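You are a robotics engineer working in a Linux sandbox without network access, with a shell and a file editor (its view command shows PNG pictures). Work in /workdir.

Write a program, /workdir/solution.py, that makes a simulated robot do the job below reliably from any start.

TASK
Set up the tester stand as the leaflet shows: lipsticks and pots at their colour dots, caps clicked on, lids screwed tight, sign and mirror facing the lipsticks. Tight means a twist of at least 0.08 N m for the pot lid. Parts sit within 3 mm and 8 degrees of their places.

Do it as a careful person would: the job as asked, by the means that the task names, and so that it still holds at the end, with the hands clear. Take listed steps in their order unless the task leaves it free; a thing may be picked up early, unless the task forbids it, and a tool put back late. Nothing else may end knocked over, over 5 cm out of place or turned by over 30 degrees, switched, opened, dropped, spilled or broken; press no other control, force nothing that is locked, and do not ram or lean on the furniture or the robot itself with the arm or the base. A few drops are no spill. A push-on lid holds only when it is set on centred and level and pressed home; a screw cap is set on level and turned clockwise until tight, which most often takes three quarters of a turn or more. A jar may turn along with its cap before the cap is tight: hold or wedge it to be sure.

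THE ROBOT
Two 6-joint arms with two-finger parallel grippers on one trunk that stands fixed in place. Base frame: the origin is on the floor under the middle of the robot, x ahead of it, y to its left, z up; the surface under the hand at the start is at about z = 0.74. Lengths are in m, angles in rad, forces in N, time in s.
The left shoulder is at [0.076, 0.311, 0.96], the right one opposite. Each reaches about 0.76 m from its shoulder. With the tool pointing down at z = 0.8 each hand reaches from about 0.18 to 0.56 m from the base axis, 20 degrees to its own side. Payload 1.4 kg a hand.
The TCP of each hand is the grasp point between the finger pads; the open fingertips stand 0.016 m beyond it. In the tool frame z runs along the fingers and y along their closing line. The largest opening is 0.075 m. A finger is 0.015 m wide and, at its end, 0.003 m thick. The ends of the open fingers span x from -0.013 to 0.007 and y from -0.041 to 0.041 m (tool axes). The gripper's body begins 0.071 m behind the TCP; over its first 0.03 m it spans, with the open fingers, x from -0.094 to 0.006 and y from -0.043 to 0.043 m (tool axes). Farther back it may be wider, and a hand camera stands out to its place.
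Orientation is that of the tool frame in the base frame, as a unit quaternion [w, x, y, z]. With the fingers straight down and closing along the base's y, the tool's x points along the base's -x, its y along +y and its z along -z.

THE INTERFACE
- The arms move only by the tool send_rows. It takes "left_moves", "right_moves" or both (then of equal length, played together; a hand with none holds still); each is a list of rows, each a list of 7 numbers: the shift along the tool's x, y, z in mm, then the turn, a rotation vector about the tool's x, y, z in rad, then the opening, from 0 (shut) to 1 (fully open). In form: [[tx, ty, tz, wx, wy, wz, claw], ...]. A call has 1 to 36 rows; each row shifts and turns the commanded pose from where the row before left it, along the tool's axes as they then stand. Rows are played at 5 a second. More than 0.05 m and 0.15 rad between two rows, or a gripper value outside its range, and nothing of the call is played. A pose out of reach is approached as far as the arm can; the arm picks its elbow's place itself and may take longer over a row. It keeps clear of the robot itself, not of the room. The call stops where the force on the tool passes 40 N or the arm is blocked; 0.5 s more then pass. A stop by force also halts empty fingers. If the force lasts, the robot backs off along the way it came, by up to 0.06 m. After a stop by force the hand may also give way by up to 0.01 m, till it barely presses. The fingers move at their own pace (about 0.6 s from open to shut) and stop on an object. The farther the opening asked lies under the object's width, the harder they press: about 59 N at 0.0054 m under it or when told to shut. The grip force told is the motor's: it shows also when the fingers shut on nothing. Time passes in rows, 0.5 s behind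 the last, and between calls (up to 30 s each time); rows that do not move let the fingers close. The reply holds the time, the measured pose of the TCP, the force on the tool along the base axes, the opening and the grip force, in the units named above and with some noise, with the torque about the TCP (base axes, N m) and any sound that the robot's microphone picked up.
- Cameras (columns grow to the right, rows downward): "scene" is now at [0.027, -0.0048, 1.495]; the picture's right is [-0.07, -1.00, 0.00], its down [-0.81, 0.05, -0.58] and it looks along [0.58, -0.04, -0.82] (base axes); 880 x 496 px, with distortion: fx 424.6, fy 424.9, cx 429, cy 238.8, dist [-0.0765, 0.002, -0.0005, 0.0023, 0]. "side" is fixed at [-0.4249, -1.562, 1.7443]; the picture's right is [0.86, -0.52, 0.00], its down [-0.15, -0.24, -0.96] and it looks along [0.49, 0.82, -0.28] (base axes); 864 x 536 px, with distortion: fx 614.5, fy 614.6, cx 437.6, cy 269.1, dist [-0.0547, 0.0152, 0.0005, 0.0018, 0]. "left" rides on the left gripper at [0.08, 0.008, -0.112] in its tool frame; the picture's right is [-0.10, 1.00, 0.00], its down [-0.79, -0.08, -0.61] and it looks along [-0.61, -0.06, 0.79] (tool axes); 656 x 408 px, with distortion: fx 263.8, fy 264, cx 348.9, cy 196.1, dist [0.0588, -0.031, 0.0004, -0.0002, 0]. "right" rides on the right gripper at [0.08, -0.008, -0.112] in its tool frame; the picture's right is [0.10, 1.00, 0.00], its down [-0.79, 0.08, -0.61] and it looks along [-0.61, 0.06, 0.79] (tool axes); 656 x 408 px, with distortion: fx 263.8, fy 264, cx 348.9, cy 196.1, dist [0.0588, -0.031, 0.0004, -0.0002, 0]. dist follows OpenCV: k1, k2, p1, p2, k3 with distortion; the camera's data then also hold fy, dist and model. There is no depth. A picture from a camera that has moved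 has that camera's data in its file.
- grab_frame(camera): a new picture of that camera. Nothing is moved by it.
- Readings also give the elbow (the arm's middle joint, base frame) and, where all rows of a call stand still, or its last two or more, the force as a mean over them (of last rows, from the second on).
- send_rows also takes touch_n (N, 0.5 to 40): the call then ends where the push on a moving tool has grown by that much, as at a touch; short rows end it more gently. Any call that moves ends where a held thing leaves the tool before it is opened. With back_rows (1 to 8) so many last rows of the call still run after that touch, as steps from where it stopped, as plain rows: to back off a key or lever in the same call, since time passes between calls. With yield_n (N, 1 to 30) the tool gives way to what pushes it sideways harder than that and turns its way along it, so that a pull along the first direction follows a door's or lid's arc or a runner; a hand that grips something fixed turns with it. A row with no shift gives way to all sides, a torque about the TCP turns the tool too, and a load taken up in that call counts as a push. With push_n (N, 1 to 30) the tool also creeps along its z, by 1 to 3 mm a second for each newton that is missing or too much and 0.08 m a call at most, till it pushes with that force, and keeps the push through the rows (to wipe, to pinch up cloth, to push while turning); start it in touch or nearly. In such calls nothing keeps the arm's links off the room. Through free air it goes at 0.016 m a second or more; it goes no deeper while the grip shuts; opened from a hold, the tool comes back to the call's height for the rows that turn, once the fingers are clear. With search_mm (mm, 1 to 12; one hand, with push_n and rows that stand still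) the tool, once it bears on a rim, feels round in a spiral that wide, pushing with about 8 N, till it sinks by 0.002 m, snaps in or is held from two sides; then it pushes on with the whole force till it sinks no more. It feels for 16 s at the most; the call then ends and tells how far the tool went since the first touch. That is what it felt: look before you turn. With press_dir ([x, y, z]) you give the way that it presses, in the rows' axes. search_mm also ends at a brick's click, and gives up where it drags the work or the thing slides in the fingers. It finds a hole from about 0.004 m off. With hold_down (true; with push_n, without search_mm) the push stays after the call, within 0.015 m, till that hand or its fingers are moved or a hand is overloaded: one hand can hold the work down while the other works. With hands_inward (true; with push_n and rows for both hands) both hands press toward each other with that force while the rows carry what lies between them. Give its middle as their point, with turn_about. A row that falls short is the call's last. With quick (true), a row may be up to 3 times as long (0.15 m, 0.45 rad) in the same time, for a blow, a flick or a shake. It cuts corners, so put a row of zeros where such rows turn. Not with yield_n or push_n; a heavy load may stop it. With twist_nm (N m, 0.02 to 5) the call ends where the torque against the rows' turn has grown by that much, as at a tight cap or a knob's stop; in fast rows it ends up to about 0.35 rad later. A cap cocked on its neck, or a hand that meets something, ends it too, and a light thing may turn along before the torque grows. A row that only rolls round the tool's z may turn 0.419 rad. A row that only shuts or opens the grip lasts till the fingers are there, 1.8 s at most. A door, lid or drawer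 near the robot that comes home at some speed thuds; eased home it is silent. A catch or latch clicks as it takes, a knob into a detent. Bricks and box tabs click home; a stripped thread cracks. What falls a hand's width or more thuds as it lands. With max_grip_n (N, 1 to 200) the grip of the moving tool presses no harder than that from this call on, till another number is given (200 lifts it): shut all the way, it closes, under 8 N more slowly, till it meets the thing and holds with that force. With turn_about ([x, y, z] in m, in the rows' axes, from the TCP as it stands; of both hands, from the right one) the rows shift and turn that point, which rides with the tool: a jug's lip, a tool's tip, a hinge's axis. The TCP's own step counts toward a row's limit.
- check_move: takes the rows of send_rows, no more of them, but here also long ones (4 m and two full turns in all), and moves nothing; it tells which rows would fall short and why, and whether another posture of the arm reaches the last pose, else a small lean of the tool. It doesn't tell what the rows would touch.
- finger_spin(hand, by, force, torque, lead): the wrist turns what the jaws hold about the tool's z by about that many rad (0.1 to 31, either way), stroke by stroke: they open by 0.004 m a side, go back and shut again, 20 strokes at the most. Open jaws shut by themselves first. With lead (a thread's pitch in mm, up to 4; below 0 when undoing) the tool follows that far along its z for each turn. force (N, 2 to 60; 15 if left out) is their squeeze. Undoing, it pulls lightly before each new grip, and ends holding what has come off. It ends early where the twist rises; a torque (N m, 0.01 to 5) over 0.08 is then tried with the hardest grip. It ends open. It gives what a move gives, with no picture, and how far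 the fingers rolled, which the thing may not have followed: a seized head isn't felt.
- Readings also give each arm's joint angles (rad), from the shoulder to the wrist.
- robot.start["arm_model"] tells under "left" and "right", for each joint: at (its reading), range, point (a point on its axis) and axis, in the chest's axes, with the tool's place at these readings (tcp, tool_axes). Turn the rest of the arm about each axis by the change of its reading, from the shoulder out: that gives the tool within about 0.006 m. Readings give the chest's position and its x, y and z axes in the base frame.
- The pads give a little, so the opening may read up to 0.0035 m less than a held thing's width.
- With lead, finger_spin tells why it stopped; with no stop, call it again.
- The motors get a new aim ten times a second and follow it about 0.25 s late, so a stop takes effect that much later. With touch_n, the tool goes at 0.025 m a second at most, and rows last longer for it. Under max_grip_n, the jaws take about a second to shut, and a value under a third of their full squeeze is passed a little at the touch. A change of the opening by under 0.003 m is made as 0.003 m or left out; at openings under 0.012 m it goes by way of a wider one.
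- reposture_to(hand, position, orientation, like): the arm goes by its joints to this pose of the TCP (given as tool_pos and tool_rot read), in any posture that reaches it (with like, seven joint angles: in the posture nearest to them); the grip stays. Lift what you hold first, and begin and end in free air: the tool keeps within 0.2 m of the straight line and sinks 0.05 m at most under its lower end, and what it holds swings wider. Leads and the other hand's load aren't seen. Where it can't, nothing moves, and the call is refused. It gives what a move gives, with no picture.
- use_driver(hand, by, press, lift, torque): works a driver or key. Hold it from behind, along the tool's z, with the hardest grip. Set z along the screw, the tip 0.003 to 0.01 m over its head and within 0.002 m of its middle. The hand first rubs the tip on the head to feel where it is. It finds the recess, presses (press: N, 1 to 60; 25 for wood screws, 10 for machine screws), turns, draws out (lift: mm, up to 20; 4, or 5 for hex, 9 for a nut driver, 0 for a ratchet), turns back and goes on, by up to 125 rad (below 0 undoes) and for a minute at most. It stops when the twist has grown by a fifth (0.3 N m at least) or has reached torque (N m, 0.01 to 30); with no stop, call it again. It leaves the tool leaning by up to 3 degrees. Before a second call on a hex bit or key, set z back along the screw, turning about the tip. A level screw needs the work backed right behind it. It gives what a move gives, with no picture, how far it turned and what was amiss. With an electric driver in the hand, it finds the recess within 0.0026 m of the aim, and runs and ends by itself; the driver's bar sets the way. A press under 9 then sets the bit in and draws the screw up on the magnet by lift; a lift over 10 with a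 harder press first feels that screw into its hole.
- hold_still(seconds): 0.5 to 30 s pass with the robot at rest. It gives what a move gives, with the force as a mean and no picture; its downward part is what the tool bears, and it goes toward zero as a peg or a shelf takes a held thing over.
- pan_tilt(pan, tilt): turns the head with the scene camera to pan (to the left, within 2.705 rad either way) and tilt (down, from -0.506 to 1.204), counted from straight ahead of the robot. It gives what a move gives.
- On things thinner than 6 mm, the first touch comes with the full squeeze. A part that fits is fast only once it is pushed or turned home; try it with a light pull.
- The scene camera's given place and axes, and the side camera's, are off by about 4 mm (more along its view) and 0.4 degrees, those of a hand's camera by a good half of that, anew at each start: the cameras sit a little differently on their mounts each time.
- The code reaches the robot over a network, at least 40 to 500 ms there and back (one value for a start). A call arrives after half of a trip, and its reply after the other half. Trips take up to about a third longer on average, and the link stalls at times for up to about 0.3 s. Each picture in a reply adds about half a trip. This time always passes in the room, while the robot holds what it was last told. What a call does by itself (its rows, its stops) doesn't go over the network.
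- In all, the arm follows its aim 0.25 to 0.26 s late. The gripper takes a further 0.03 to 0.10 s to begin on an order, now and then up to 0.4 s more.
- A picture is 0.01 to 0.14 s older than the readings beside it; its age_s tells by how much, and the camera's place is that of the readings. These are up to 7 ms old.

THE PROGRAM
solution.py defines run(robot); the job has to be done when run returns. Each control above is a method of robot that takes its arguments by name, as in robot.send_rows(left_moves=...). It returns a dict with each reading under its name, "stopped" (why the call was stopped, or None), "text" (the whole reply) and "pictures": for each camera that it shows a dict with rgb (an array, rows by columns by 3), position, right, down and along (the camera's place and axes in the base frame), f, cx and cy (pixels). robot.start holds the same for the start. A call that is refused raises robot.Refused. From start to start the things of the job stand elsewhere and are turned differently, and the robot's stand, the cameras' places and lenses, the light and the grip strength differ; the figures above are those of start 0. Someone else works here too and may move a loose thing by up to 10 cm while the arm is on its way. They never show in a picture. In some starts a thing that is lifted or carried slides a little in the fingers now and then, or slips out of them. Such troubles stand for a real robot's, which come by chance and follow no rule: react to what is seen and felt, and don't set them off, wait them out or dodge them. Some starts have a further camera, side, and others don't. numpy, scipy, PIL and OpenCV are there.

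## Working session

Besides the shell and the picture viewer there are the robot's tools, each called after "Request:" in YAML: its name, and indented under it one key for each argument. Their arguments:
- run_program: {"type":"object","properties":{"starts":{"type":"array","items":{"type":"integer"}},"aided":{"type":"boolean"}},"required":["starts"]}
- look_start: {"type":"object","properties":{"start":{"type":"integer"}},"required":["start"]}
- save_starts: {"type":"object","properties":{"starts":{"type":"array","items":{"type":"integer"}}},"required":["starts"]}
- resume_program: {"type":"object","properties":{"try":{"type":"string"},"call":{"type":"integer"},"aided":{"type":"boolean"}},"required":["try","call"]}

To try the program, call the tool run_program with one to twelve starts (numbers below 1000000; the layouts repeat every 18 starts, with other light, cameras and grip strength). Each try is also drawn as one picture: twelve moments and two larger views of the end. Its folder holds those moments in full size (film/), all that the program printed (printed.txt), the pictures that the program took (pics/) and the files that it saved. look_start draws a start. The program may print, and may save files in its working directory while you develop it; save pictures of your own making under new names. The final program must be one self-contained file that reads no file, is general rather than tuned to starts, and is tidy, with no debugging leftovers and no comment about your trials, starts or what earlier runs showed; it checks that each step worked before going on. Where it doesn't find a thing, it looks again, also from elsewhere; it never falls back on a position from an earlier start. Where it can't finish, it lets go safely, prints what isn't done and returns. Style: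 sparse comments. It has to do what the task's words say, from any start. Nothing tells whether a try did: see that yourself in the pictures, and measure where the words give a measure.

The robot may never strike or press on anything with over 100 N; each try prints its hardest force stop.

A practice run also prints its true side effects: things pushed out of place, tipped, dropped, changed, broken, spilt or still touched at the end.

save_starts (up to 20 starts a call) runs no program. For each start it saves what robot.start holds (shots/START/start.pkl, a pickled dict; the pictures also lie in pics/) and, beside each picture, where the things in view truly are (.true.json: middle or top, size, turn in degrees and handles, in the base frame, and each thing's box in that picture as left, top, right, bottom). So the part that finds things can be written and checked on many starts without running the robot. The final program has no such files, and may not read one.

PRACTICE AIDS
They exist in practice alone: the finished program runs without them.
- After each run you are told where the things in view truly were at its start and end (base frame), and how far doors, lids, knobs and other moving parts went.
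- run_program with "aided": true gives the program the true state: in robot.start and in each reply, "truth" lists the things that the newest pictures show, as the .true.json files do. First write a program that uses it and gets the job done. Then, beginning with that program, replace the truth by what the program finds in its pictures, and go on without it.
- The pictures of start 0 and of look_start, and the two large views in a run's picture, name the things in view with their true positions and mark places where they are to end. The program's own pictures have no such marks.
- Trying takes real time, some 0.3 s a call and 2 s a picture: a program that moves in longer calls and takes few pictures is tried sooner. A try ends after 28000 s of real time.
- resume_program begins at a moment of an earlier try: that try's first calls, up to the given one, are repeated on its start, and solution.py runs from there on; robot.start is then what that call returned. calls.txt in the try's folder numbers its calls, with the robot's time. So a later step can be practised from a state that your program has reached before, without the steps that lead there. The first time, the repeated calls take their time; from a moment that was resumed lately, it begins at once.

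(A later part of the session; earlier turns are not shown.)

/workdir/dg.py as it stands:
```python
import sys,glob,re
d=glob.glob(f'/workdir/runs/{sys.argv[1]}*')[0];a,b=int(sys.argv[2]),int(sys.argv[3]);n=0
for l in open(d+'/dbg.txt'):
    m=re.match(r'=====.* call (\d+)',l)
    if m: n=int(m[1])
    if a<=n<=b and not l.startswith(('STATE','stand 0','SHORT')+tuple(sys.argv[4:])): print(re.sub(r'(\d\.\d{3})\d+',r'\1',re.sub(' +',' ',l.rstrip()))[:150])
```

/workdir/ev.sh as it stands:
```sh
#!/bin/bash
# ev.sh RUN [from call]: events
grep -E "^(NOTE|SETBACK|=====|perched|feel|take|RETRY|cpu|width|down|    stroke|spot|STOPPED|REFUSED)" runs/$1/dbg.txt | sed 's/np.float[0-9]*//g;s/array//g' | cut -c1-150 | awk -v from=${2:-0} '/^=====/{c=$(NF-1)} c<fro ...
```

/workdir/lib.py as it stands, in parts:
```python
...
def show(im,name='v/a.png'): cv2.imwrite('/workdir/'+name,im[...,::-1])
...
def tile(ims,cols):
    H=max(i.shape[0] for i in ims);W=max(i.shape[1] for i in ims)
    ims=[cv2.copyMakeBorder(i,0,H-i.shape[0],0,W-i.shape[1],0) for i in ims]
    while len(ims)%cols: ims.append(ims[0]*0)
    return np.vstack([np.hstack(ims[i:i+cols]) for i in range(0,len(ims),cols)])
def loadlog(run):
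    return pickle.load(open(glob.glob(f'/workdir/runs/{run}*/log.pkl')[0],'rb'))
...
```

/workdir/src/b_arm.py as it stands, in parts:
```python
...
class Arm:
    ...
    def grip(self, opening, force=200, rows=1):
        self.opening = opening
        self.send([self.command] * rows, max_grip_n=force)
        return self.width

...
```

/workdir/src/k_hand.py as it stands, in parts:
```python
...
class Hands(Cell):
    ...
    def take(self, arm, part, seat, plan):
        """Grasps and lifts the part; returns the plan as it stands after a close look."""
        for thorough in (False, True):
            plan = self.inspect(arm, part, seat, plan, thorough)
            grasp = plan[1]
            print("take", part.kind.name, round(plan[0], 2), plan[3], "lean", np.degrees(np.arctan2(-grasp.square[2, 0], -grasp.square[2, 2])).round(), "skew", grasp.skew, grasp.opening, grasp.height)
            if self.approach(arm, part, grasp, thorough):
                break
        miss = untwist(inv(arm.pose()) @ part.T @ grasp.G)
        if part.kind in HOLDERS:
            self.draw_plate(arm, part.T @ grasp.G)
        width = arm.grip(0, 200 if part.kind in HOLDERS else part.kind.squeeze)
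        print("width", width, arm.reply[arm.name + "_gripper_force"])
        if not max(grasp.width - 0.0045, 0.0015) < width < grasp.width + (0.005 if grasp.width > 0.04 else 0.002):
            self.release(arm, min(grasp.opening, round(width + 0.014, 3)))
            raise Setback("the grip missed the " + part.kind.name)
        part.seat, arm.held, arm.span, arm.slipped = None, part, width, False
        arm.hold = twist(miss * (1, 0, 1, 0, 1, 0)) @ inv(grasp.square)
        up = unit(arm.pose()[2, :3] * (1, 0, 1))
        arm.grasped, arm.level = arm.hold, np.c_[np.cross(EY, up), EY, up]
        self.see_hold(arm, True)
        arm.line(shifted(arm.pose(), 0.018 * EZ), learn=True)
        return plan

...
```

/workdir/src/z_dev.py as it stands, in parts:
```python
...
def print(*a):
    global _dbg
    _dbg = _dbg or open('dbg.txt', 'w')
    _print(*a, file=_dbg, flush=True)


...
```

View /workdir/v/a.png

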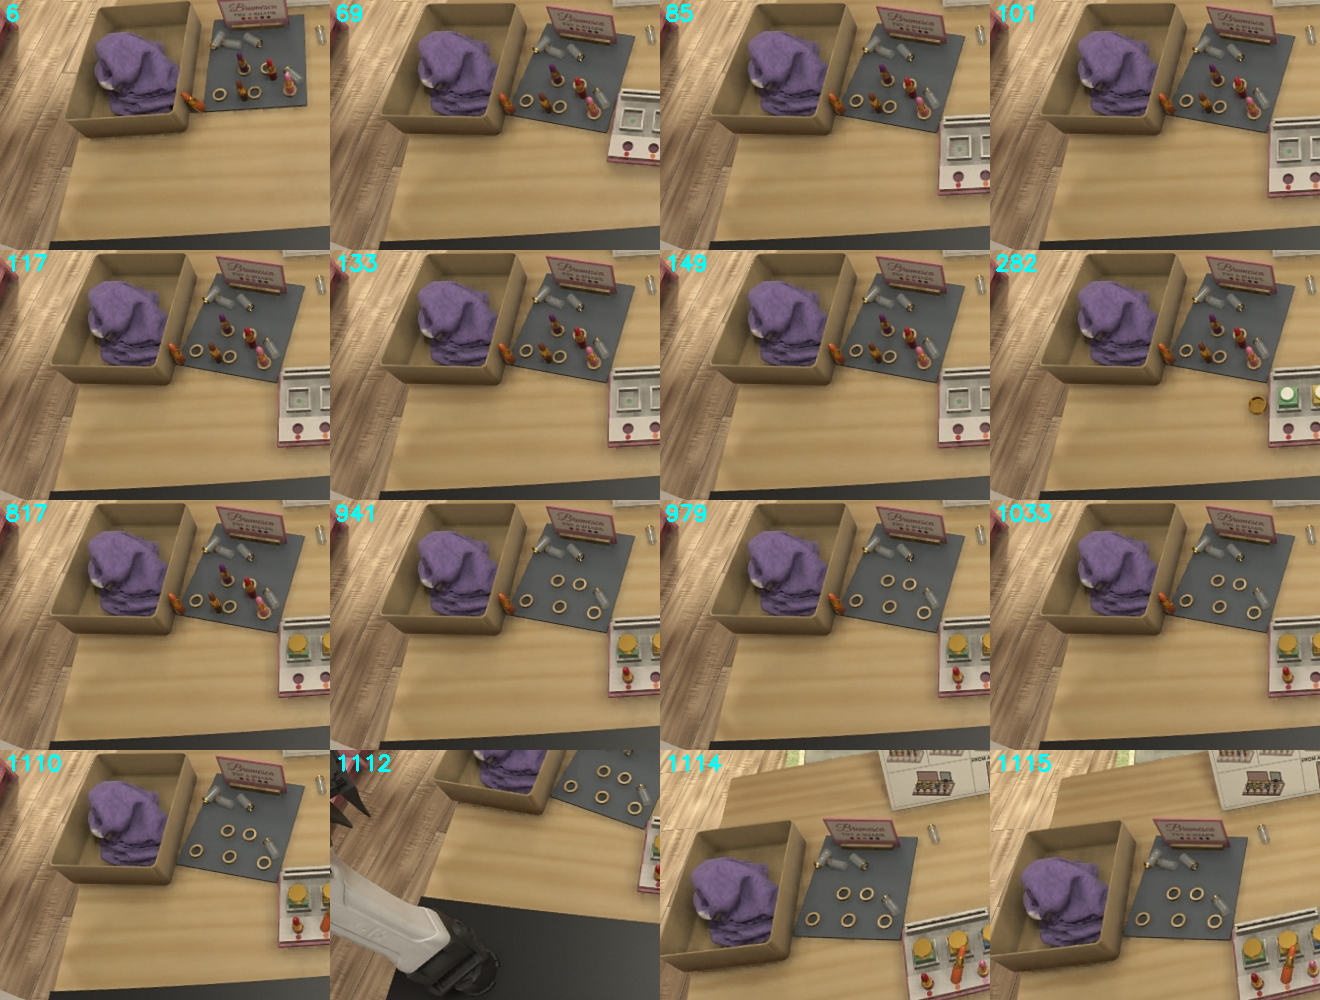

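```bash
cd /workdir && sed -n 1,90p runs/045_start50/dbg.txt | sed 's/np.float[0-9]*//g;s/array//g' | cut -c1-150; python - <<'E'
from lib import *
log=loadlog('045_start50')
for i in range(50,86):
    n,k,r=log[i]
    h='left' if 'left_moves' in k else 'right'
    print(i,n,h,len(k.get(h+'_moves',[])),r.get(h+'_tool_pos'),r.get(h+'_gripper_width'),r.get(h+'_force'),r.get(h+'_joint angles'))
ims=[cv2.imdecode(log[i][2]['pictures']['scene']['rgb'],-1)[150:450,100:740] for i in (6,69,85,101)]
show(tile(ims,2))
E
```

```text
left 0.97 [ -9.1  -6.2  -5.2 -16.5 -13.5   7.6] [0. 0.]
left 0.96 [-1.6 -1.   0.9 -4.   4.8 -4.4] [1. 1. 1.]
left 0.95 [-0.   0.1 -0.6  1.6 -1.1 -4.2] [1. 1. 1. 1.]
left 0.98 [ 0.1  0.8  0.9  2.1 -0.2 -4.4] [1. 2. 1. 1. 1.]
left 0.96 [-0.8  0.1 -0.6  0.2 -2.1 -0.1] [1. 1. 2. 1. 2. 1.]
found sign 0.55 [0.649  0.1371 0.796 ] [0. 0. 1.] False
found red lipstick 0.58 [0.501 0.101 0.78 ] [0. 0. 1.] False
found pink lipstick 0.52 [0.463 0.064 0.78 ] [0. 0. 1.] False
found purple lipstick 0.57 [0.525 0.164 0.78 ] [0. 0. 1.] False
found brown lipstick 0.54 [0.454 0.162 0.78 ] [0. 0. 1.] False
found cap 0.83 [0.601 0.149 0.756] [0.6 0.8 0. ] False
found cap 0.75 [0.608 0.231 0.756] [ 0.93 -0.36  0.  ] False
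found cap 0.65 [0.595 0.196 0.756] [-0.32 -0.95  0.  ] False
found cap 0.58 [0.496 0.055 0.756] [-0.77 -0.64  0.  ] False
found cap 0.54 [ 0.605 -0.009  0.75 ] [-1.   -0.05  0.  ] False
right 0.92 [-19.1  -1.    1.6   8.8  33.3   8.2] [0. 0.]
right 0.96 [-0.8 -0.3  0.7 -0.9 -1.5 -3.4] [0. 1. 1.]
right 0.81 [-0.   0.9 -0.2  2.9 -5.3  2.7] [1. 1. 1. 1.]
right 0.89 [-1.1  2.9 -0.3  5.1  3.1 -1.5] [1. 2. 1. 1. 1.]
right 0.89 [-1.2 -0.6 -0.  -2.6 -0.4  1.3] [1. 2. 1. 1. 1. 1.]
found mirror 0.43 [ 0.6451 -0.4638  0.796 ] [0. 0. 1.] False
found green pot 0.66 [ 0.474  -0.484   0.7638] [0. 0. 1.] False
found yellow pot 0.55 [ 0.468  -0.35    0.7638] [0. 0. 1.] False
found blue pot 0.63 [ 0.467  -0.419   0.7638] [0. 0. 1.] False
found swab cup 0.58 [ 0.715  -0.38    0.7565] [1. 0. 0.] False
found lid 0.64 [ 0.574  -0.504   0.7527] [0. 0. 1.] False
found lid 0.62 [ 0.547  -0.294   0.7467] [0. 0. 1.] False
found lid 0.59 [ 0.57   -0.42    0.7527] [0. 0. 1.] False
stand off [ 0.1023  0.14    0.      0.      0.     -1.5301]
stand grip right 0.029208931803903958 [-0.002  0.01   0.039] 0.0 0.0264
stand 0.8 [ 0.  -1.4 -0.4 -0.7 -2.6  5.5]
stand 0.75 [-0.2  0.8 -0.5 -1.8 -2.3 -3.3]
stand 0.7 [ 0.1 -0.6 -0.6 -0.3 -2.5  1.3]
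stand miss [ 0.0011 -0.0001  0.0007]
stand off [ 0.0161  0.0233  0.      0.      0.     -0.1631]
stand grip left 1.252939476465984 [-0.002  0.01   0.039] 0.0 0.0264
stand 0.76 [-0.7 -0.4  0.2 -1.9  4.5  0.7]
stand 0.71 [-0.1  0.1  0.8 -1.8  3.9 -0.4]
stand 0.64 [ 0.2 -0.1  0.4 -0.3  6.1 -0.7]
stand miss [ 0.0001 -0.0008 -0.0005]
stand off [ 0.0107 -0.023   0.      0.      0.     -0.0274]
stand grip left 1.6024947011140624 [-0.002  0.01   0.039] 0.0 0.0264
stand 0.75 [-0.4 -0.7  0.3 -1.   6.8 -0.4]
stand 0.7 [-0.1  0.5  0.2 -2.3  6.1  2.1]
stand 0.66 [-0.2 -0.1  0.1  0.3  7.8 -1.6]
stand miss [-0.0008 -0.0008  0.0002]
stand off [ 0.0099 -0.0264  0.      0.      0.     -0.0207]
stand grip left 1.6470149111143315 [-0.002  0.01   0.039] 0.0 0.0264
stand 0.73 [-0.5 -0.2  0.4 -1.   7.2 -0.5]
stand 0.71 [-0.2  0.1  0.3 -1.8  2.6 -2.1]
stand 0.68 [ 0.1 -0.1  0.3 -0.2  4.6 -1.8]
stand miss [-0.0002 -0.0003  0.0002]
stand off [ 0.0095 -0.0263  0.      0.      0.     -0.0264]
stand grip left 1.5847919825916736 [-0.002  0.01   0.039] 0.0 0.0264
stand 0.75 [-0.5 -0.7  0.5 -1.9  6.5 -1.4]
stand 0.75 [-0.4  0.6  0.3 -2.9  6.   0.5]
stand 0.64 [ 0.1 -0.2  0.3 -0.6  3.6 -1.7]
stand miss [-0.0004 -0.0017  0.0004]
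stand off [ 0.0097 -0.0259  0.      0.      0.     -0.0223]
stand grip left 1.5987201347261748 [-0.002  0.01   0.039] 0.0 0.0264
stand 0.76 [-0.2 -1.5  0.4 -2.6  5.7 -2.4]
stand 0.69 [-0.6  1.1  0.4 -1.3  4.4  0.4]
stand 0.65 [ 0.   0.1  0.3 -0.5  5.3  0.2]
stand miss [-0.0012 -0.0012 -0.0001]
left 0.95 [-0.6 -0.4 -0.2 -2.2 -1.6 -2.9] [1. 1. 2. 1. 2. 1. 1.]
left 0.86 [-0.2 -0.1  0.4 -1.1 -0.8 -3.4] [1. 2. 1. 1. 2. 1. 1. 1.]
left 0.95 [-1.2 -0.4 -2.1 -6.   8.7  1.6] [1. 2. 2. 2. 2. 2. 2. 2. 2.]
right 0.97 [-0.6  0.1  0.1  4.1  4.3  3.1] [1. 2. 1. 1. 2. 1. 2.]
right 0.96 [-0.3 -0.5 -0.2 -2.   0.4  2.1] [1. 2. 1. 1. 2. 1. 2. 1.]
right 0.91 [-0.6  0.6  0.1  0.6  2.1 -1.7] [1. 2. 2. 1. 2. 2. 2. 1. 2.]
STATE c0162 call 162 316.9
===== blue pot right call 162 316.9
spot 1 blue pot 0.56 0.56 [ 1. -1.  0.] 0
take blue pot 0.66 True lean 0.0 skew 0.0 0.05 0.023
sharpen 0.42 1.0 [ 0.3184 -0.7963  0.0847]
sharpen 0.39 1.0 [-0.0972 -0.0164  0.1028]
miss [ 0.6 -1.3  0.3  0.9  2.6  1.7]
width 0.0355 26.2
hold 0.35 [-2.3  0.  -0.1  0.   0.9  0. ]
    tip 0.14 [-0.7 -0.7  0. ] 0.0
hold 0.47 [ 0.9 -0.  -0.  -0.  -0.4 -0. ]
stand 0.89 [ 0.2  0.2 -0.5  0.3 -0.6  1.4]
    touch [ 1.4  1.9 -1.8] [ 94. -98.   1.] [0.6 0.  2.1] 0.0355
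    shoved [-0.7  1.3 -7.5] [ 90. -91.   6.] [-1.1  0.4  2.3] 0.0355
    end [ -1.3   1.  -14.8] [2. 5. 5.] [-4.2 -3.4  1.6] 0.0355
stand 0.87 [ 1.4 -0.4 -0.  -0.6 -3.6 -2.2]
stand 0.85 [-1.7 -0.3  0.2  0.  -0.6  0.8]
stand 0.97 [-0.4  0.5 -0.  -0.8  1.9  2.6]
seated blue pot 0.51 0.53 [0. 1. 0.] [0. 0.]
===== yellow pot right call 188 359.7
50 send_rows right 12 [0.5488, -0.3592, 0.8974] 0.075 [-9.3, 0.7, -1.6] [-0.115, 0.838, 0.0, 0.955, 1.08, 1.494, -0.365]
51 grab_frame right 0 None None None None
52 send_rows right 15 [0.5604, -0.444, 0.8955] 0.075 [-5.9, 1.8, -2.0] [-0.258, 0.895, 0.0, 0.874, 1.037, 1.756, 0.466]
53 grab_frame right 0 None None None None
54 send_rows right 16 [0.4802, -0.1497, 0.8063] 0.046 [-1.0, -0.5, 1.9] [0.251, 0.759, 0.0, 1.48, 0.885, 1.583, 1.775]
55 grab_frame right 0 None None None None
56 send_rows right 3 [0.4821, -0.1509, 0.7973] 0.046 [1.5, 0.3, 1.2] [0.25, 0.777, 0.0, 1.489, 0.855, 1.588, 1.777]
57 grab_frame right 0 None None None None
58 send_rows right 3 [0.4825, -0.1503, 0.7796] 0.046 [0.2, -0.6, 2.4] [0.251, 0.808, 0.0, 1.506, 0.801, 1.588, 1.777]
59 grab_frame right 0 None None None None
60 send_rows right 1 [0.4819, -0.1501, 0.779] 0.0262 [2.0, 0.4, 4.7] [0.251, 0.808, 0.0, 1.508, 0.803, 1.588, 1.775]
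61 send_rows right 5 [0.4812, -0.1504, 0.7816] 0.0262 [-1.7, -0.3, -10.0] [0.251, 0.805, 0.0, 1.504, 0.813, 1.588, 1.775]
62 send_rows right 28 [0.3677, -0.0505, 0.7844] 0.0265 [-2.1, -9.6, -4.2] [0.63, 0.761, 0.0, 1.564, 0.792, 1.63, 0.763]
63 send_rows right 3 [0.369, -0.0504, 0.7802] 0.0265 [2.8, -7.5, 3.4] [0.63, 0.768, 0.0, 1.571, 0.771, 1.632, 0.749]
64 send_rows right 2 [0.3704, -0.052, 0.7805] 0.0265 [0.3, -2.8, -0.3] [0.625, 0.766, 0.0, 1.571, 0.771, 1.635, 0.752]
65 send_rows right 1 [0.3712, -0.0533, 0.7806] 0.0455 [-0.9, 0.7, 0.1] [0.621, 0.766, 0.0, 1.571, 0.773, 1.635, 0.756]
66 send_rows right 6 [0.371, -0.0522, 0.8191] 0.0455 [0.0, -0.3, -2.8] [0.623, 0.703, 0.0, 1.511, 0.899, 1.634, 0.756]
67 reposture_to right 0 [0.371, -0.0532, 0.8183] 0.0455 [-1.4, -0.9, 0.2] [0.621, 0.705, 0.0, 1.513, 0.899, 1.635, 0.756]
68 send_rows right 22 [0.2469, -0.522, 0.9727] 0.0455 [3.5, -3.7, 1.4] [-0.853, 0.12, 0.0, 1.712, 1.183, 1.581, -0.073]
69 grab_frame right 0 None None None None
70 send_rows left 27 [0.371, -0.0575, 0.812] 0.046 [-0.2, 0.8, 0.9] [0.792, 1.145, 0.0, 0.737, 1.276, 1.55, 0.63]
71 grab_frame right 0 None None None None
72 send_rows left 4 [0.3732, -0.0538, 0.7984] 0.046 [0.7, -0.5, 1.5] [0.787, 1.157, 0.0, 0.768, 1.239, 1.559, 0.63]
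73 grab_frame right 0 None None None None
74 send_rows left 3 [0.3746, -0.0529, 0.7808] 0.046 [-0.3, 0.5, 1.6] [0.785, 1.182, 0.0, 0.789, 1.196, 1.566, 0.63]
75 grab_frame right 0 None None None None
76 send_rows left 1 [0.3752, -0.0521, 0.7805] 0.0262 [1.3, -3.4, 4.2] [0.785, 1.182, 0.0, 0.791, 1.194, 1.569, 0.63]
77 send_rows left 5 [0.375, -0.0518, 0.783] 0.0262 [-5.3, 3.8, -9.8] [0.785, 1.18, 0.0, 0.784, 1.204, 1.569, 0.63]
78 send_rows left 16 [0.3313, -0.0434, 0.7835] 0.0262 [-11.3, 1.0, -5.3] [0.82, 0.988, 0.0, 1.164, 1.038, 1.546, 0.801]
79 send_rows left 3 [0.3325, -0.0446, 0.7827] 0.0262 [-11.2, 3.1, 0.6] [0.819, 0.991, 0.0, 1.157, 1.037, 1.543, 0.803]
80 send_rows left 2 [0.3308, -0.0452, 0.7833] 0.0262 [-6.1, 3.2, 0.3] [0.822, 0.99, 0.0, 1.161, 1.037, 1.541, 0.803]
81 send_rows left 1 [0.3298, -0.0456, 0.7836] 0.0462 [-2.0, 1.0, 0.2] [0.824, 0.99, 0.0, 1.161, 1.038, 1.539, 0.803]
82 send_rows left 6 [0.3308, -0.0446, 0.8223] 0.0462 [-0.1, -0.2, -3.0] [0.82, 0.939, 0.0, 1.096, 1.155, 1.539, 0.801]
83 reposture_to right 0 [0.245, -0.5211, 0.9725] 0.0455 [2.2, -1.8, 0.4] [-0.857, 0.117, 0.0, 1.717, 1.187, 1.58, -0.075]
84 send_rows left 25 [0.2491, 0.5141, 0.9681] 0.0462 [3.4, 3.0, 1.3] [-0.836, 0.157, 0.0, 1.695, 1.223, 1.58, -0.038]
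85 grab_frame right 0 None None None None
```

View /workdir/v/a.png

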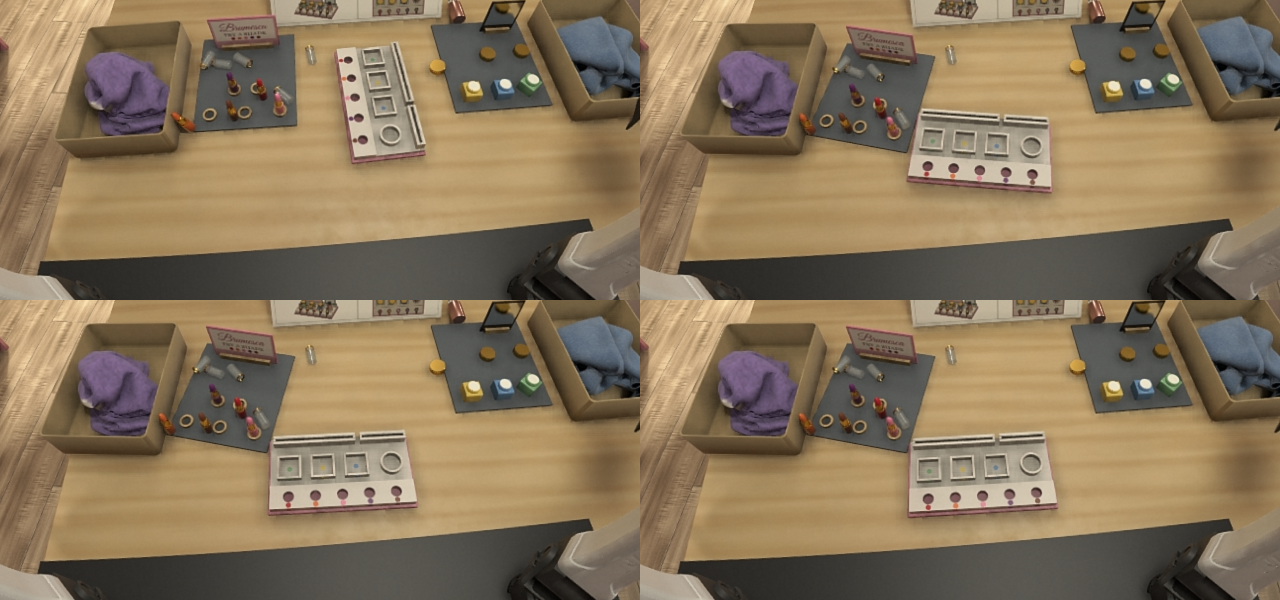

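```bash
cd /workdir && cat > t50.py <<'E'
from lib import *
ims=[]
for s in range(36,54):
    run=glob.glob(f'runs/04[45]_start{s}')[0][5:];log=loadlog(run)
    first=int([l for l in open(f'runs/{run}/dbg.txt') if l.startswith('STATE')][0].split()[3])
    sc=[i for i in range(first) if log[i][0]=='grab_frame' and log[i][1]['camera']=='scene']
    offs=[l.split('[')[1].strip()[:-1].split() for l in open(f'runs/{run}/dbg.txt') if l.startswith('stand off')]
    print(s,[(round(float(o[0])*1e3),round(float(o[1])*1e3),round(float(o[5]),2)) for o in offs],[l.split()[2:4] for l in open(f'runs/{run}/dbg.txt') if l.startswith('stand grip')][:1])
    for i in range(50,first):
        n,k,r=log[i]
        if n=='send_rows' and k.get('max_grip_n')==200:
            h='left' if 'left_moves' in k else 'right'
            if r[h+'_gripper_force']>20: print('    ',h,[(round(log[j][2][h+'_tool_pos'][2]-r[h+'_tool_pos'][2],4),log[j][2][h+'_force']) for j in (i+1,i+2,i+3)])
    a,b=[cv2.imdecode(log[i][2]['pictures']['scene']['rgb'],-1)[140:400,100:760] for i in (sc[0],sc[-1])]
    im=cv2.resize((a//2+b//2),None,fx=.66,fy=.66);cv2.putText(im,str(s),(5,20),0,.7,(0,255,255),2);ims.append(im)
show(tile(ims,3))
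E
python t50.py
```

```text
36 [(45, 182, 0.08), (19, -8, -0.03), (9, 0, 0.01)] [['right', '0.3490658503988659']]
     right [(0.0018, [-0.6, 0.2, -9.1]), (0.0077, [-4.1, -7.8, -4.4]), (0.0025, [0.5, -4.2, 2.3])]
     left [(0.0028, [-3.4, 4.0, -10.1]), (0.0025, [6.6, -10.4, -7.2]), (0.0, [-1.9, -3.5, 3.6])]
37 [(94, 188, -1.31), (5, 18, -0.06), (2, 12, -0.04)] [['right', '0.0']]
     right [(0.0036, [-4.5, -0.8, -9.7]), (0.0032, [-2.1, -6.6, -5.5]), (-0.0004, [2.1, -3.0, 4.4])]
     left [(0.0017, [-6.0, 4.6, -11.1]), (0.0021, [9.7, -8.5, -7.1]), (-0.0005, [-2.4, 2.7, 3.6])]
38 [(52, 211, 0.0), (16, -2, -0.03), (8, 2, 0.0)] [['right', '0.48942509182269556']]
     right [(0.0035, [-2.9, -0.4, -9.0]), (0.0066, [-4.0, -6.4, -5.3]), (0.0, [0.6, -5.2, 1.9])]
     left [(0.003, [-1.9, 1.0, -10.5]), (0.0026, [5.7, -7.8, -7.2]), (-0.0001, [-1.0, -2.7, 2.7])]
39 [(4, 152, -0.0), (6, 4, -0.04)] [['right', '0.5335193552925108']]
     right [(0.0032, [-5.4, -3.1, -9.6]), (0.0022, [-2.9, -5.1, -8.1]), (0.0012, [-5.5, -10.1, 0.8])]
40 [(30, 207, -1.79), (14, 0, -0.03), (6, 2, 0.0)] [['right', '0.4745329251994329']]
     right [(0.0032, [-4.6, -2.4, -9.9]), (0.0077, [-2.7, -3.7, -9.6]), (0.0006, [0.9, -1.4, 3.2])]
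     left [(0.0025, [-1.5, 0.4, -11.2]), (0.0025, [6.6, -9.3, -7.2]), (0.0013, [0.9, -1.4, -4.1])]
41 [(48, 209, -0.0), (19, -5, -0.01), (7, -2, -0.01)] [['right', '0.41195138523722497']]
     right [(0.0116, [-11.4, -3.8, -10.0]), (0.0048, [-4.1, -6.3, -7.0]), (0.0014, [1.1, -4.1, 3.2])]
     left [(0.003, [-2.6, 3.8, -9.9]), (0.0026, [5.6, -10.7, -6.3]), (0.0026, [5.4, -10.1, -7.2])]
42 [(20, 188, -1.82), (6, 12, -0.07), (0, 7, -0.02)] [['right', '0.4745329251994329']]
     right [(0.0047, [-4.6, -1.4, -9.3]), (0.0051, [-1.6, -4.1, -6.2]), (-0.0008, [2.8, -2.4, 6.0])]
     left [(0.0022, [-3.6, 4.2, -10.7]), (0.0026, [6.7, -7.1, -6.2]), (0.0011, [1.5, -1.8, -2.7])]
43 [(0, 208, -0.0), (5, 6, -0.02)] [['right', '0.3490658503988659']]
     right [(0.0042, [-6.7, -2.1, -9.4]), (0.0036, [3.8, 1.4, -12.5]), (0.0003, [0.6, -5.4, 1.8])]
44 [(62, 192, 3.12), (5, -1, -0.06)] [['right', '1.1467765240082861']]
     right [(0.0041, [-2.9, -0.4, -9.7]), (0.0018, [-6.0, -6.9, -8.3]), (0.0031, [3.2, 1.7, -7.4])]
45 [(50, 205, 0.0), (18, -14, 0.01), (8, -3, -0.0)] [['right', '1.9381228617454669']]
     right [(0.0015, [-4.2, -2.2, -10.6]), (0.0046, [-6.6, -3.8, -5.5]), (0.0022, [-1.3, -0.1, 6.0])]
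     left [(0.0039, [-3.3, 3.9, -9.5]), (0.0028, [6.3, -10.4, -6.9]), (-0.0003, [-1.3, -4.6, 4.1])]
46 [(54, 198, -0.01), (16, -7, -0.04), (6, 4, 0.0)] [['right', '0.9533653587131019']]
     right [(0.0033, [-5.1, -1.7, -9.7]), (0.0058, [-3.7, -7.1, -5.2]), (0.0017, [1.2, -4.2, 4.9])]
     left [(0.0021, [-3.5, 2.6, -10.0]), (0.0018, [7.5, -9.7, -6.6]), (-0.0002, [2.1, -5.6, 4.0])]
47 [(-6, 156, 0.0), (-8, 8, 0.07)] [['left', '0.7513705183896653']]
     left [(0.0029, [-0.6, 0.5, -8.8]), (0.0023, [0.7, 4.3, -6.3]), (0.0024, [0.5, 5.6, -7.5])]
48 [(90, 164, -1.37), (48, 7, -0.82), (8, 13, -0.24), (0, -8, -0.05)] [['right', '0.0']]
     right [(0.0029, [-2.7, -0.9, -8.9]), (0.02, [-0.9, 0.3, -0.1]), (0.02, [-1.1, -0.3, 0.8])]
     right [(0.0022, [-0.2, 0.8, -11.6]), (0.0199, [0.1, -1.0, 0.8]), (0.0199, [-0.5, 0.1, 0.5])]
     left [(0.0027, [-4.8, 3.8, -8.7]), (0.0025, [-9.6, 4.1, -3.6]), (0.0024, [-4.4, 0.9, -1.7])]
49 [(81, 203, -1.35), (6, 12, -0.04), (0, 8, 0.0)] [['right', '0.0']]
     right [(0.0047, [-4.4, -0.2, -10.2]), (0.002, [-2.8, -8.0, -5.0]), (0.0009, [2.0, -3.2, 6.4])]
     left [(0.0031, [-4.5, 3.3, -11.2]), (0.002, [7.7, -5.7, -7.2]), (0.0011, [5.4, -3.9, -0.1])]
50 [(102, 140, -1.53), (16, 23, -0.16), (11, -23, -0.03), (10, -26, -0.02), (10, -26, -0.03), (10, -26, -0.02)] [['right', '0.029208931803903958']]
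     right [(0.0026, [-1.7, -0.3, -10.0]), (0.0054, [-2.1, -9.6, -4.2]), (0.0012, [2.8, -7.5, 3.4])]
     left [(0.0025, [-5.3, 3.8, -9.8]), (0.003, [-11.3, 1.0, -5.3]), (0.0022, [-11.2, 3.1, 0.6])]
     left [(0.0022, [-3.0, 1.1, -10.4]), (0.0045, [-11.1, 3.1, -5.1]), (0.0028, [-4.4, -6.5, 4.0])]
     left [(0.0024, [-1.9, 0.6, -10.2]), (0.0048, [-12.0, 3.4, -5.2]), (0.0025, [-4.4, -5.4, 3.7])]
     left [(0.0023, [-2.1, 0.3, -10.6]), (0.0042, [-10.6, 3.4, -5.2]), (0.0032, [-5.6, -3.9, 3.3])]
     left [(0.0021, [-1.9, 0.4, -10.2]), (0.0045, [-11.7, 3.5, -5.2]), (0.0005, [-4.7, -6.4, 2.5])]
51 [(-40, 183, -0.09), (-20, 2, 0.04), (-12, 7, 0.0)] [['left', '0.3490658503988659']]
     left [(0.0029, [-6.2, 3.6, -9.3]), (0.007, [-4.6, 9.2, -4.2]), (0.0017, [2.7, 3.6, 4.6])]
     left [(0.002, [-0.7, -0.6, -9.1]), (0.0031, [-5.0, 8.8, -5.5]), (0.001, [-4.0, 10.2, 0.1])]
52 [(59, 139, -2.03), (7, -1, -0.08)] [['right', '0.3']]
     right [(0.0037, [-5.7, -1.2, -10.1]), (0.0043, [4.4, 3.4, -6.4]), (0.0016, [0.1, -0.1, 6.2])]
53 [(-5, 160, -1.37), (-2, 14, 0.0), (-2, 12, 0.01)] [['right', '0.0']]
     right [(0.0042, [-2.7, -0.6, -9.5]), (-0.0001, [-2.0, -6.4, -5.9]), (-0.0006, [-2.6, -4.7, -5.4])]
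     left [(0.0022, [-2.2, 1.2, -10.1]), (0.002, [0.7, 2.3, -3.4]), (0.0, [4.5, 0.8, 4.0])]
```

View /workdir/v/a.png

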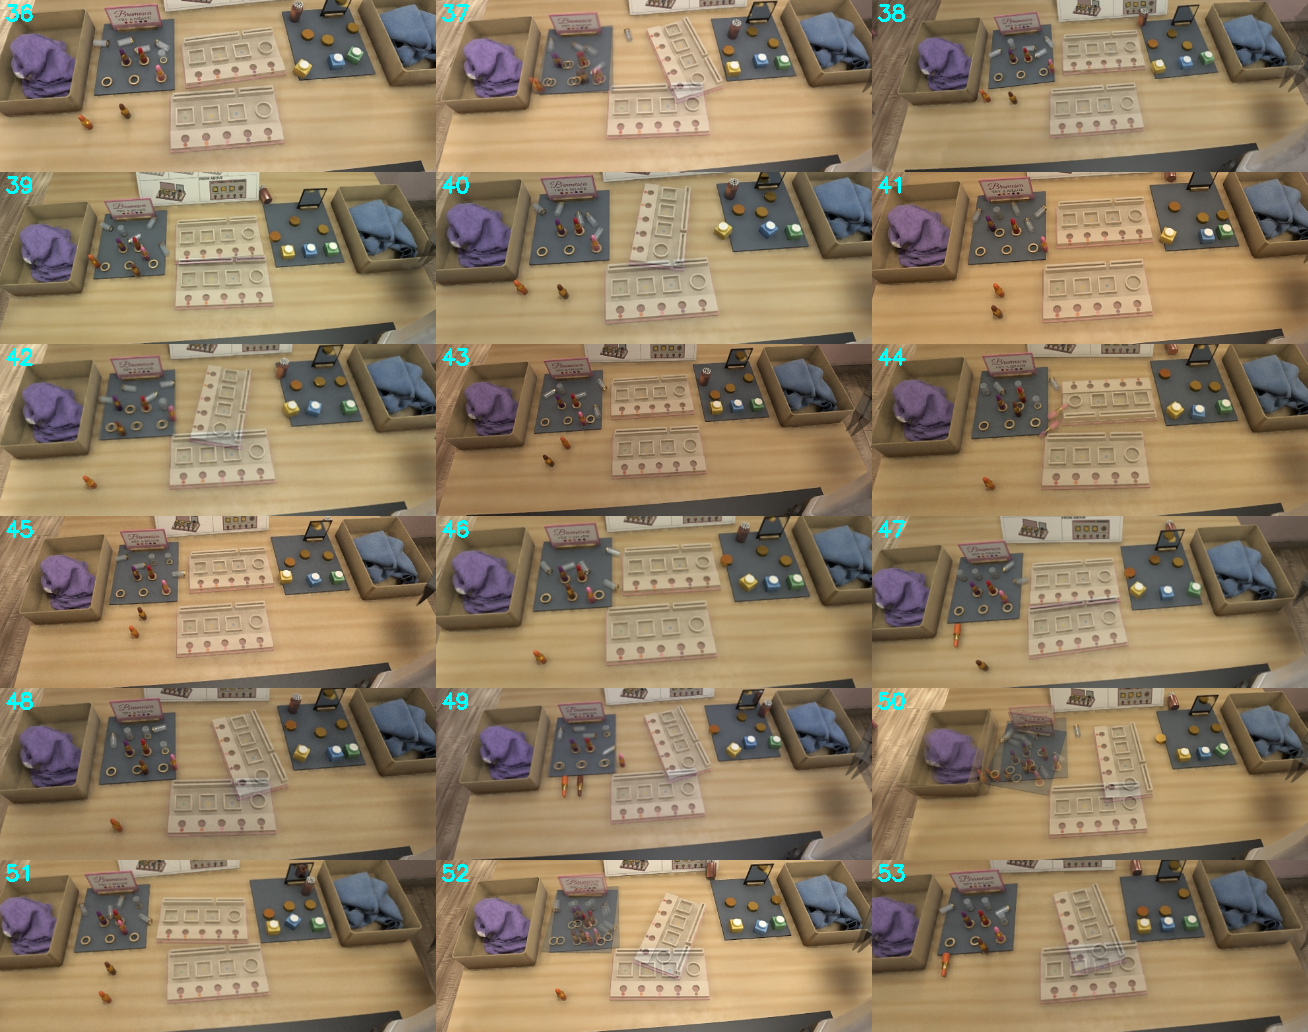

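```bash
cd /workdir && python dg.py 045_start50 238 300 | head -50; python dg.py 045_start50 1596 1700; ./ev.sh 045_start46 | grep -v "^   spot\|stroke" | grep -B1 -A3 "SETBACK\|STOPPED\|NOTE" | cut -c1-200; ./ev.sh 045_start53 | grep -v "^   spot\|stroke" | grep -B1 -A3 "SETBACK\|STOPPED\|NOTE" | cut -c1-200
```

```text
===== lid right call 238 446.7
spot 1 lid 0.66 0.67 [-1. -1. 0.] 0
take lid 0.24 True lean 0.0 skew 0.0 0.049 0.01
sharpen 0.64 1.0 [ 0.053 0.339 -0.000]
sharpen 0.59 1.0 [ 0.592 0.256 -0.009]
miss [-0.5 -0.4 0.8 -1. 1.3 3.7]
width 0.034 17.5
hold 0.56 [-0.6 0. -0. 0. 0.2 -0. ]
hold 0.53 [-0. -0. 0. 0. 0.1 0. ]
hold 0.53 [ 0.7 -0. -0.1 -0. -0.2 0. ]
 hover [ 0.5 -0.7 1.8] [-1. -0. 3.] [-0.4 -1.8 1.8] 0.034
 down [ 1. -1.3 -1. ] [-0. 1. -5.] [ 0.2 -0.1 5.3] 0.034
 turned [ 2.8 7.8 -1.6] [ -13. -40. 2696.] [3.1 5.1 0.7] 0.034
RETRY
hold 0.53 [-1.5 0. -0.1 0. -0.2 -0. ]
hold 0.5 [ 0.1 -0. -0. -0. -0.1 0. ]
 hover [0.2 0.2 3.1] [ 3. -1. 2.] [-0.6 -0.2 2.7] 0.034
 down [-0.6 1.2 -2.6] [ 5. -3. 2.] [-0.2 -2. 4.6] 0.034
 turned [ 4.3 6.9 -2.2] [ -29. -36. 2694.] [3.7 4. 0.8] 0.034
 stroke 0 16 0 0.0
SETBACK the lid is not on its pot call 280
seated green pot 0.56 0.61 [2. 1. 2.] [-0.1 -0. ]
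seated yellow pot 0.54 0.57 [ 0. -1. 0.] [0. 0.15]
seated blue pot 0.56 0.57 [ 2. 0. -2.] [0. 0.]
found mirror 0.48 [ 0.646 -0.465 0.796] [0. 0. 1.] False
found swab cup 0.59 [ 0.715 -0.381 0.756] [ 1. -0.05 0. ] False
found lid 0.68 [ 0.574 -0.505 0.752] [0. 0. 1.] False
found lid 0.63 [ 0.572 -0.42 0.752] [0. 0. 1.] False
found lid 0.62 [0.321 0.111 0.746] [0. 0. 1.] False
===== cap left call 1596 3049.9
spot 1 cap 0.84 0.84 [0. 1. 0.] 0
take cap 3.37 False lean 100.0 skew 0.2 0.032 0.02
sharpen 0.81 0.94 [-1. -1. -0.255]
sharpen 0.83 0.85 [0. 1. 0.048]
miss [ 7.4 6.7 14. -23. 17.8 8.1]
sharpen 0.82 0.89 [1. 0. 0.208]
sharpen 0.79 0.85 [-1. -1. -0.261]
miss [ 8.6 6.5 14.2 -18.9 20.7 8.6]
width 0.0 0.8
SETBACK the grip missed the cap call 1612
found cap 0.3 [0.655 0.195 0.75 ] [ 0.54 -0.84 0. ] False
===== cap left call 1650 3158.8
spot 3 cap 0.18 0.24 [6. 7. 0.] 0
take cap 4.41 False lean 120.0 skew 0.2 0.032 0.028
STOPPED 1660 stopped in row 12 (left hand): the arm was blocked (hand on something outside); the commanded pose is now the measured one
SETBACK the hand was stopped near the cap call 1661
found cap 0.65 [0.597 0.161 0.756] [0.94 0.34 0. ] False
===== cap left call 1698 3282.4
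spot 1 cap 0.8 0.76 [0. 1. 0.] 0
take cap 4.2 False lean 120.0 skew 0.0 0.034 0.02
sharpen 0.78 1.0 [-1. 1. -0.175]
sharpen 0.76 1.0 [1. 0. 0.396]
miss [ 8.2 2.9 9.7 -3.9 22.8 13.9]
sharpen 0.76 1.0 [-1. 0. -0.388]
sharpen 0.75 1.0 [ 0. -1. -0.170]
miss [ 9.2 1.8 8.2 -10.3 12.9 2.6]
width 0.018 12.5
hold 0.56 [-6.9 -0. 4.1 0. -0. 0. ]
down [ 3.8 0.9 -1. -5. 5.6 3.8]
===== cap left call 594 1127.6
   STOPPED 604 stopped in row 4 (left hand): the force on the tool passed its limit at 40 N (the readings are from after the stop); the commanded pose is
   SETBACK the hand was stopped near the cap call 605
===== cap left call 642 1230.7
   down [-1.4  1.3 -0.9  3.3 11.   4.7]
===== cap left call 662 1274.3
--
   RETRY
   SETBACK in fit: the mirror does not go in
   RETRY
   RETRY
   RETRY
--
   RETRY
   SETBACK in fit: the mirror does not go in
   SETBACK the mirror does not go in call 1156
   down [-0.1 -1.3  8.8  3.6 -1.4  0.1]
===== mirror right call 1206 2209.0
===== sign left call 1241 2263.0
   RETRY
   STOPPED 193 stopped in row 27 (right hand): the held thing left the tool; the commanded pose is now the measured one
   SETBACK in fit: the lid has slipped from the fingers
   SETBACK the lid has slipped from the fingers call 194
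   perched green pot [((0.22), ([0.352, 0.063, 0.77 ])), ((0.22), ([0.353, 0.062, 0.765])), ((0.21), ([0.355, 0.059, 0.775])), ((0.23), ([0.357, 0.02 , 0
   perched lid [((0.46), ([0.353, 0.061, 0.801])), ((0.45), ([0.354, 0.061, 0.8  ])), ((0.23), ([ 0.75 , -0.012,  0.792])), ((0.43), ([0.353, 0.061, 0.8 
===== lid right call 238 595.2
--
   RETRY
   SETBACK in fit: the lid does not find its thread
   RETRY
   RETRY
   RETRY
   SETBACK in fit: the lid does not find its thread
   SETBACK the lid does not find its thread call 319
   down [ 1.6 -2.1  4.3 -0.9 -2.7  5.8]
===== lid right call 368 1032.7
===== lid right call 437 1188.1
--
===== orange lipstick left call 731 1868.0
   SETBACK the orange lipstick has slipped from the fingers call 745
   STOPPED 748 stopped in row 5 (left hand): the held thing left the tool; the commanded pose is now the measured one
   SETBACK the arm was stopped on its way: stopped in row 5 (left hand): the held thing left the tool; the commanded pose is now the measured one call 74
   perched orange lipstick [((0.49), ([0.425, 0.33 , 0.753])), ((0.35), ([0.423, 0.331, 0.752])), ((0.49), ([0.424, 0.33 , 0.753])), ((0.16), ([ 0.753, -
===== orange lipstick left call 792 2024.2
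   down [ 1.5  0.2  0.7  4.1  0.7 -0.6]
--
===== cap left call 1029 2540.7
   SETBACK no green pot is in sight and in reach call 1066
   perched green pot [((0.51), ([0.349, 0.046, 0.792])), ((0.52), ([0.349, 0.046, 0.792])), ((0.48), ([0.349, 0.046, 0.792])), ((0.49), ([0.349, 0.046, 0
===== green pot right call 1104 2724.7
   RETRY
```

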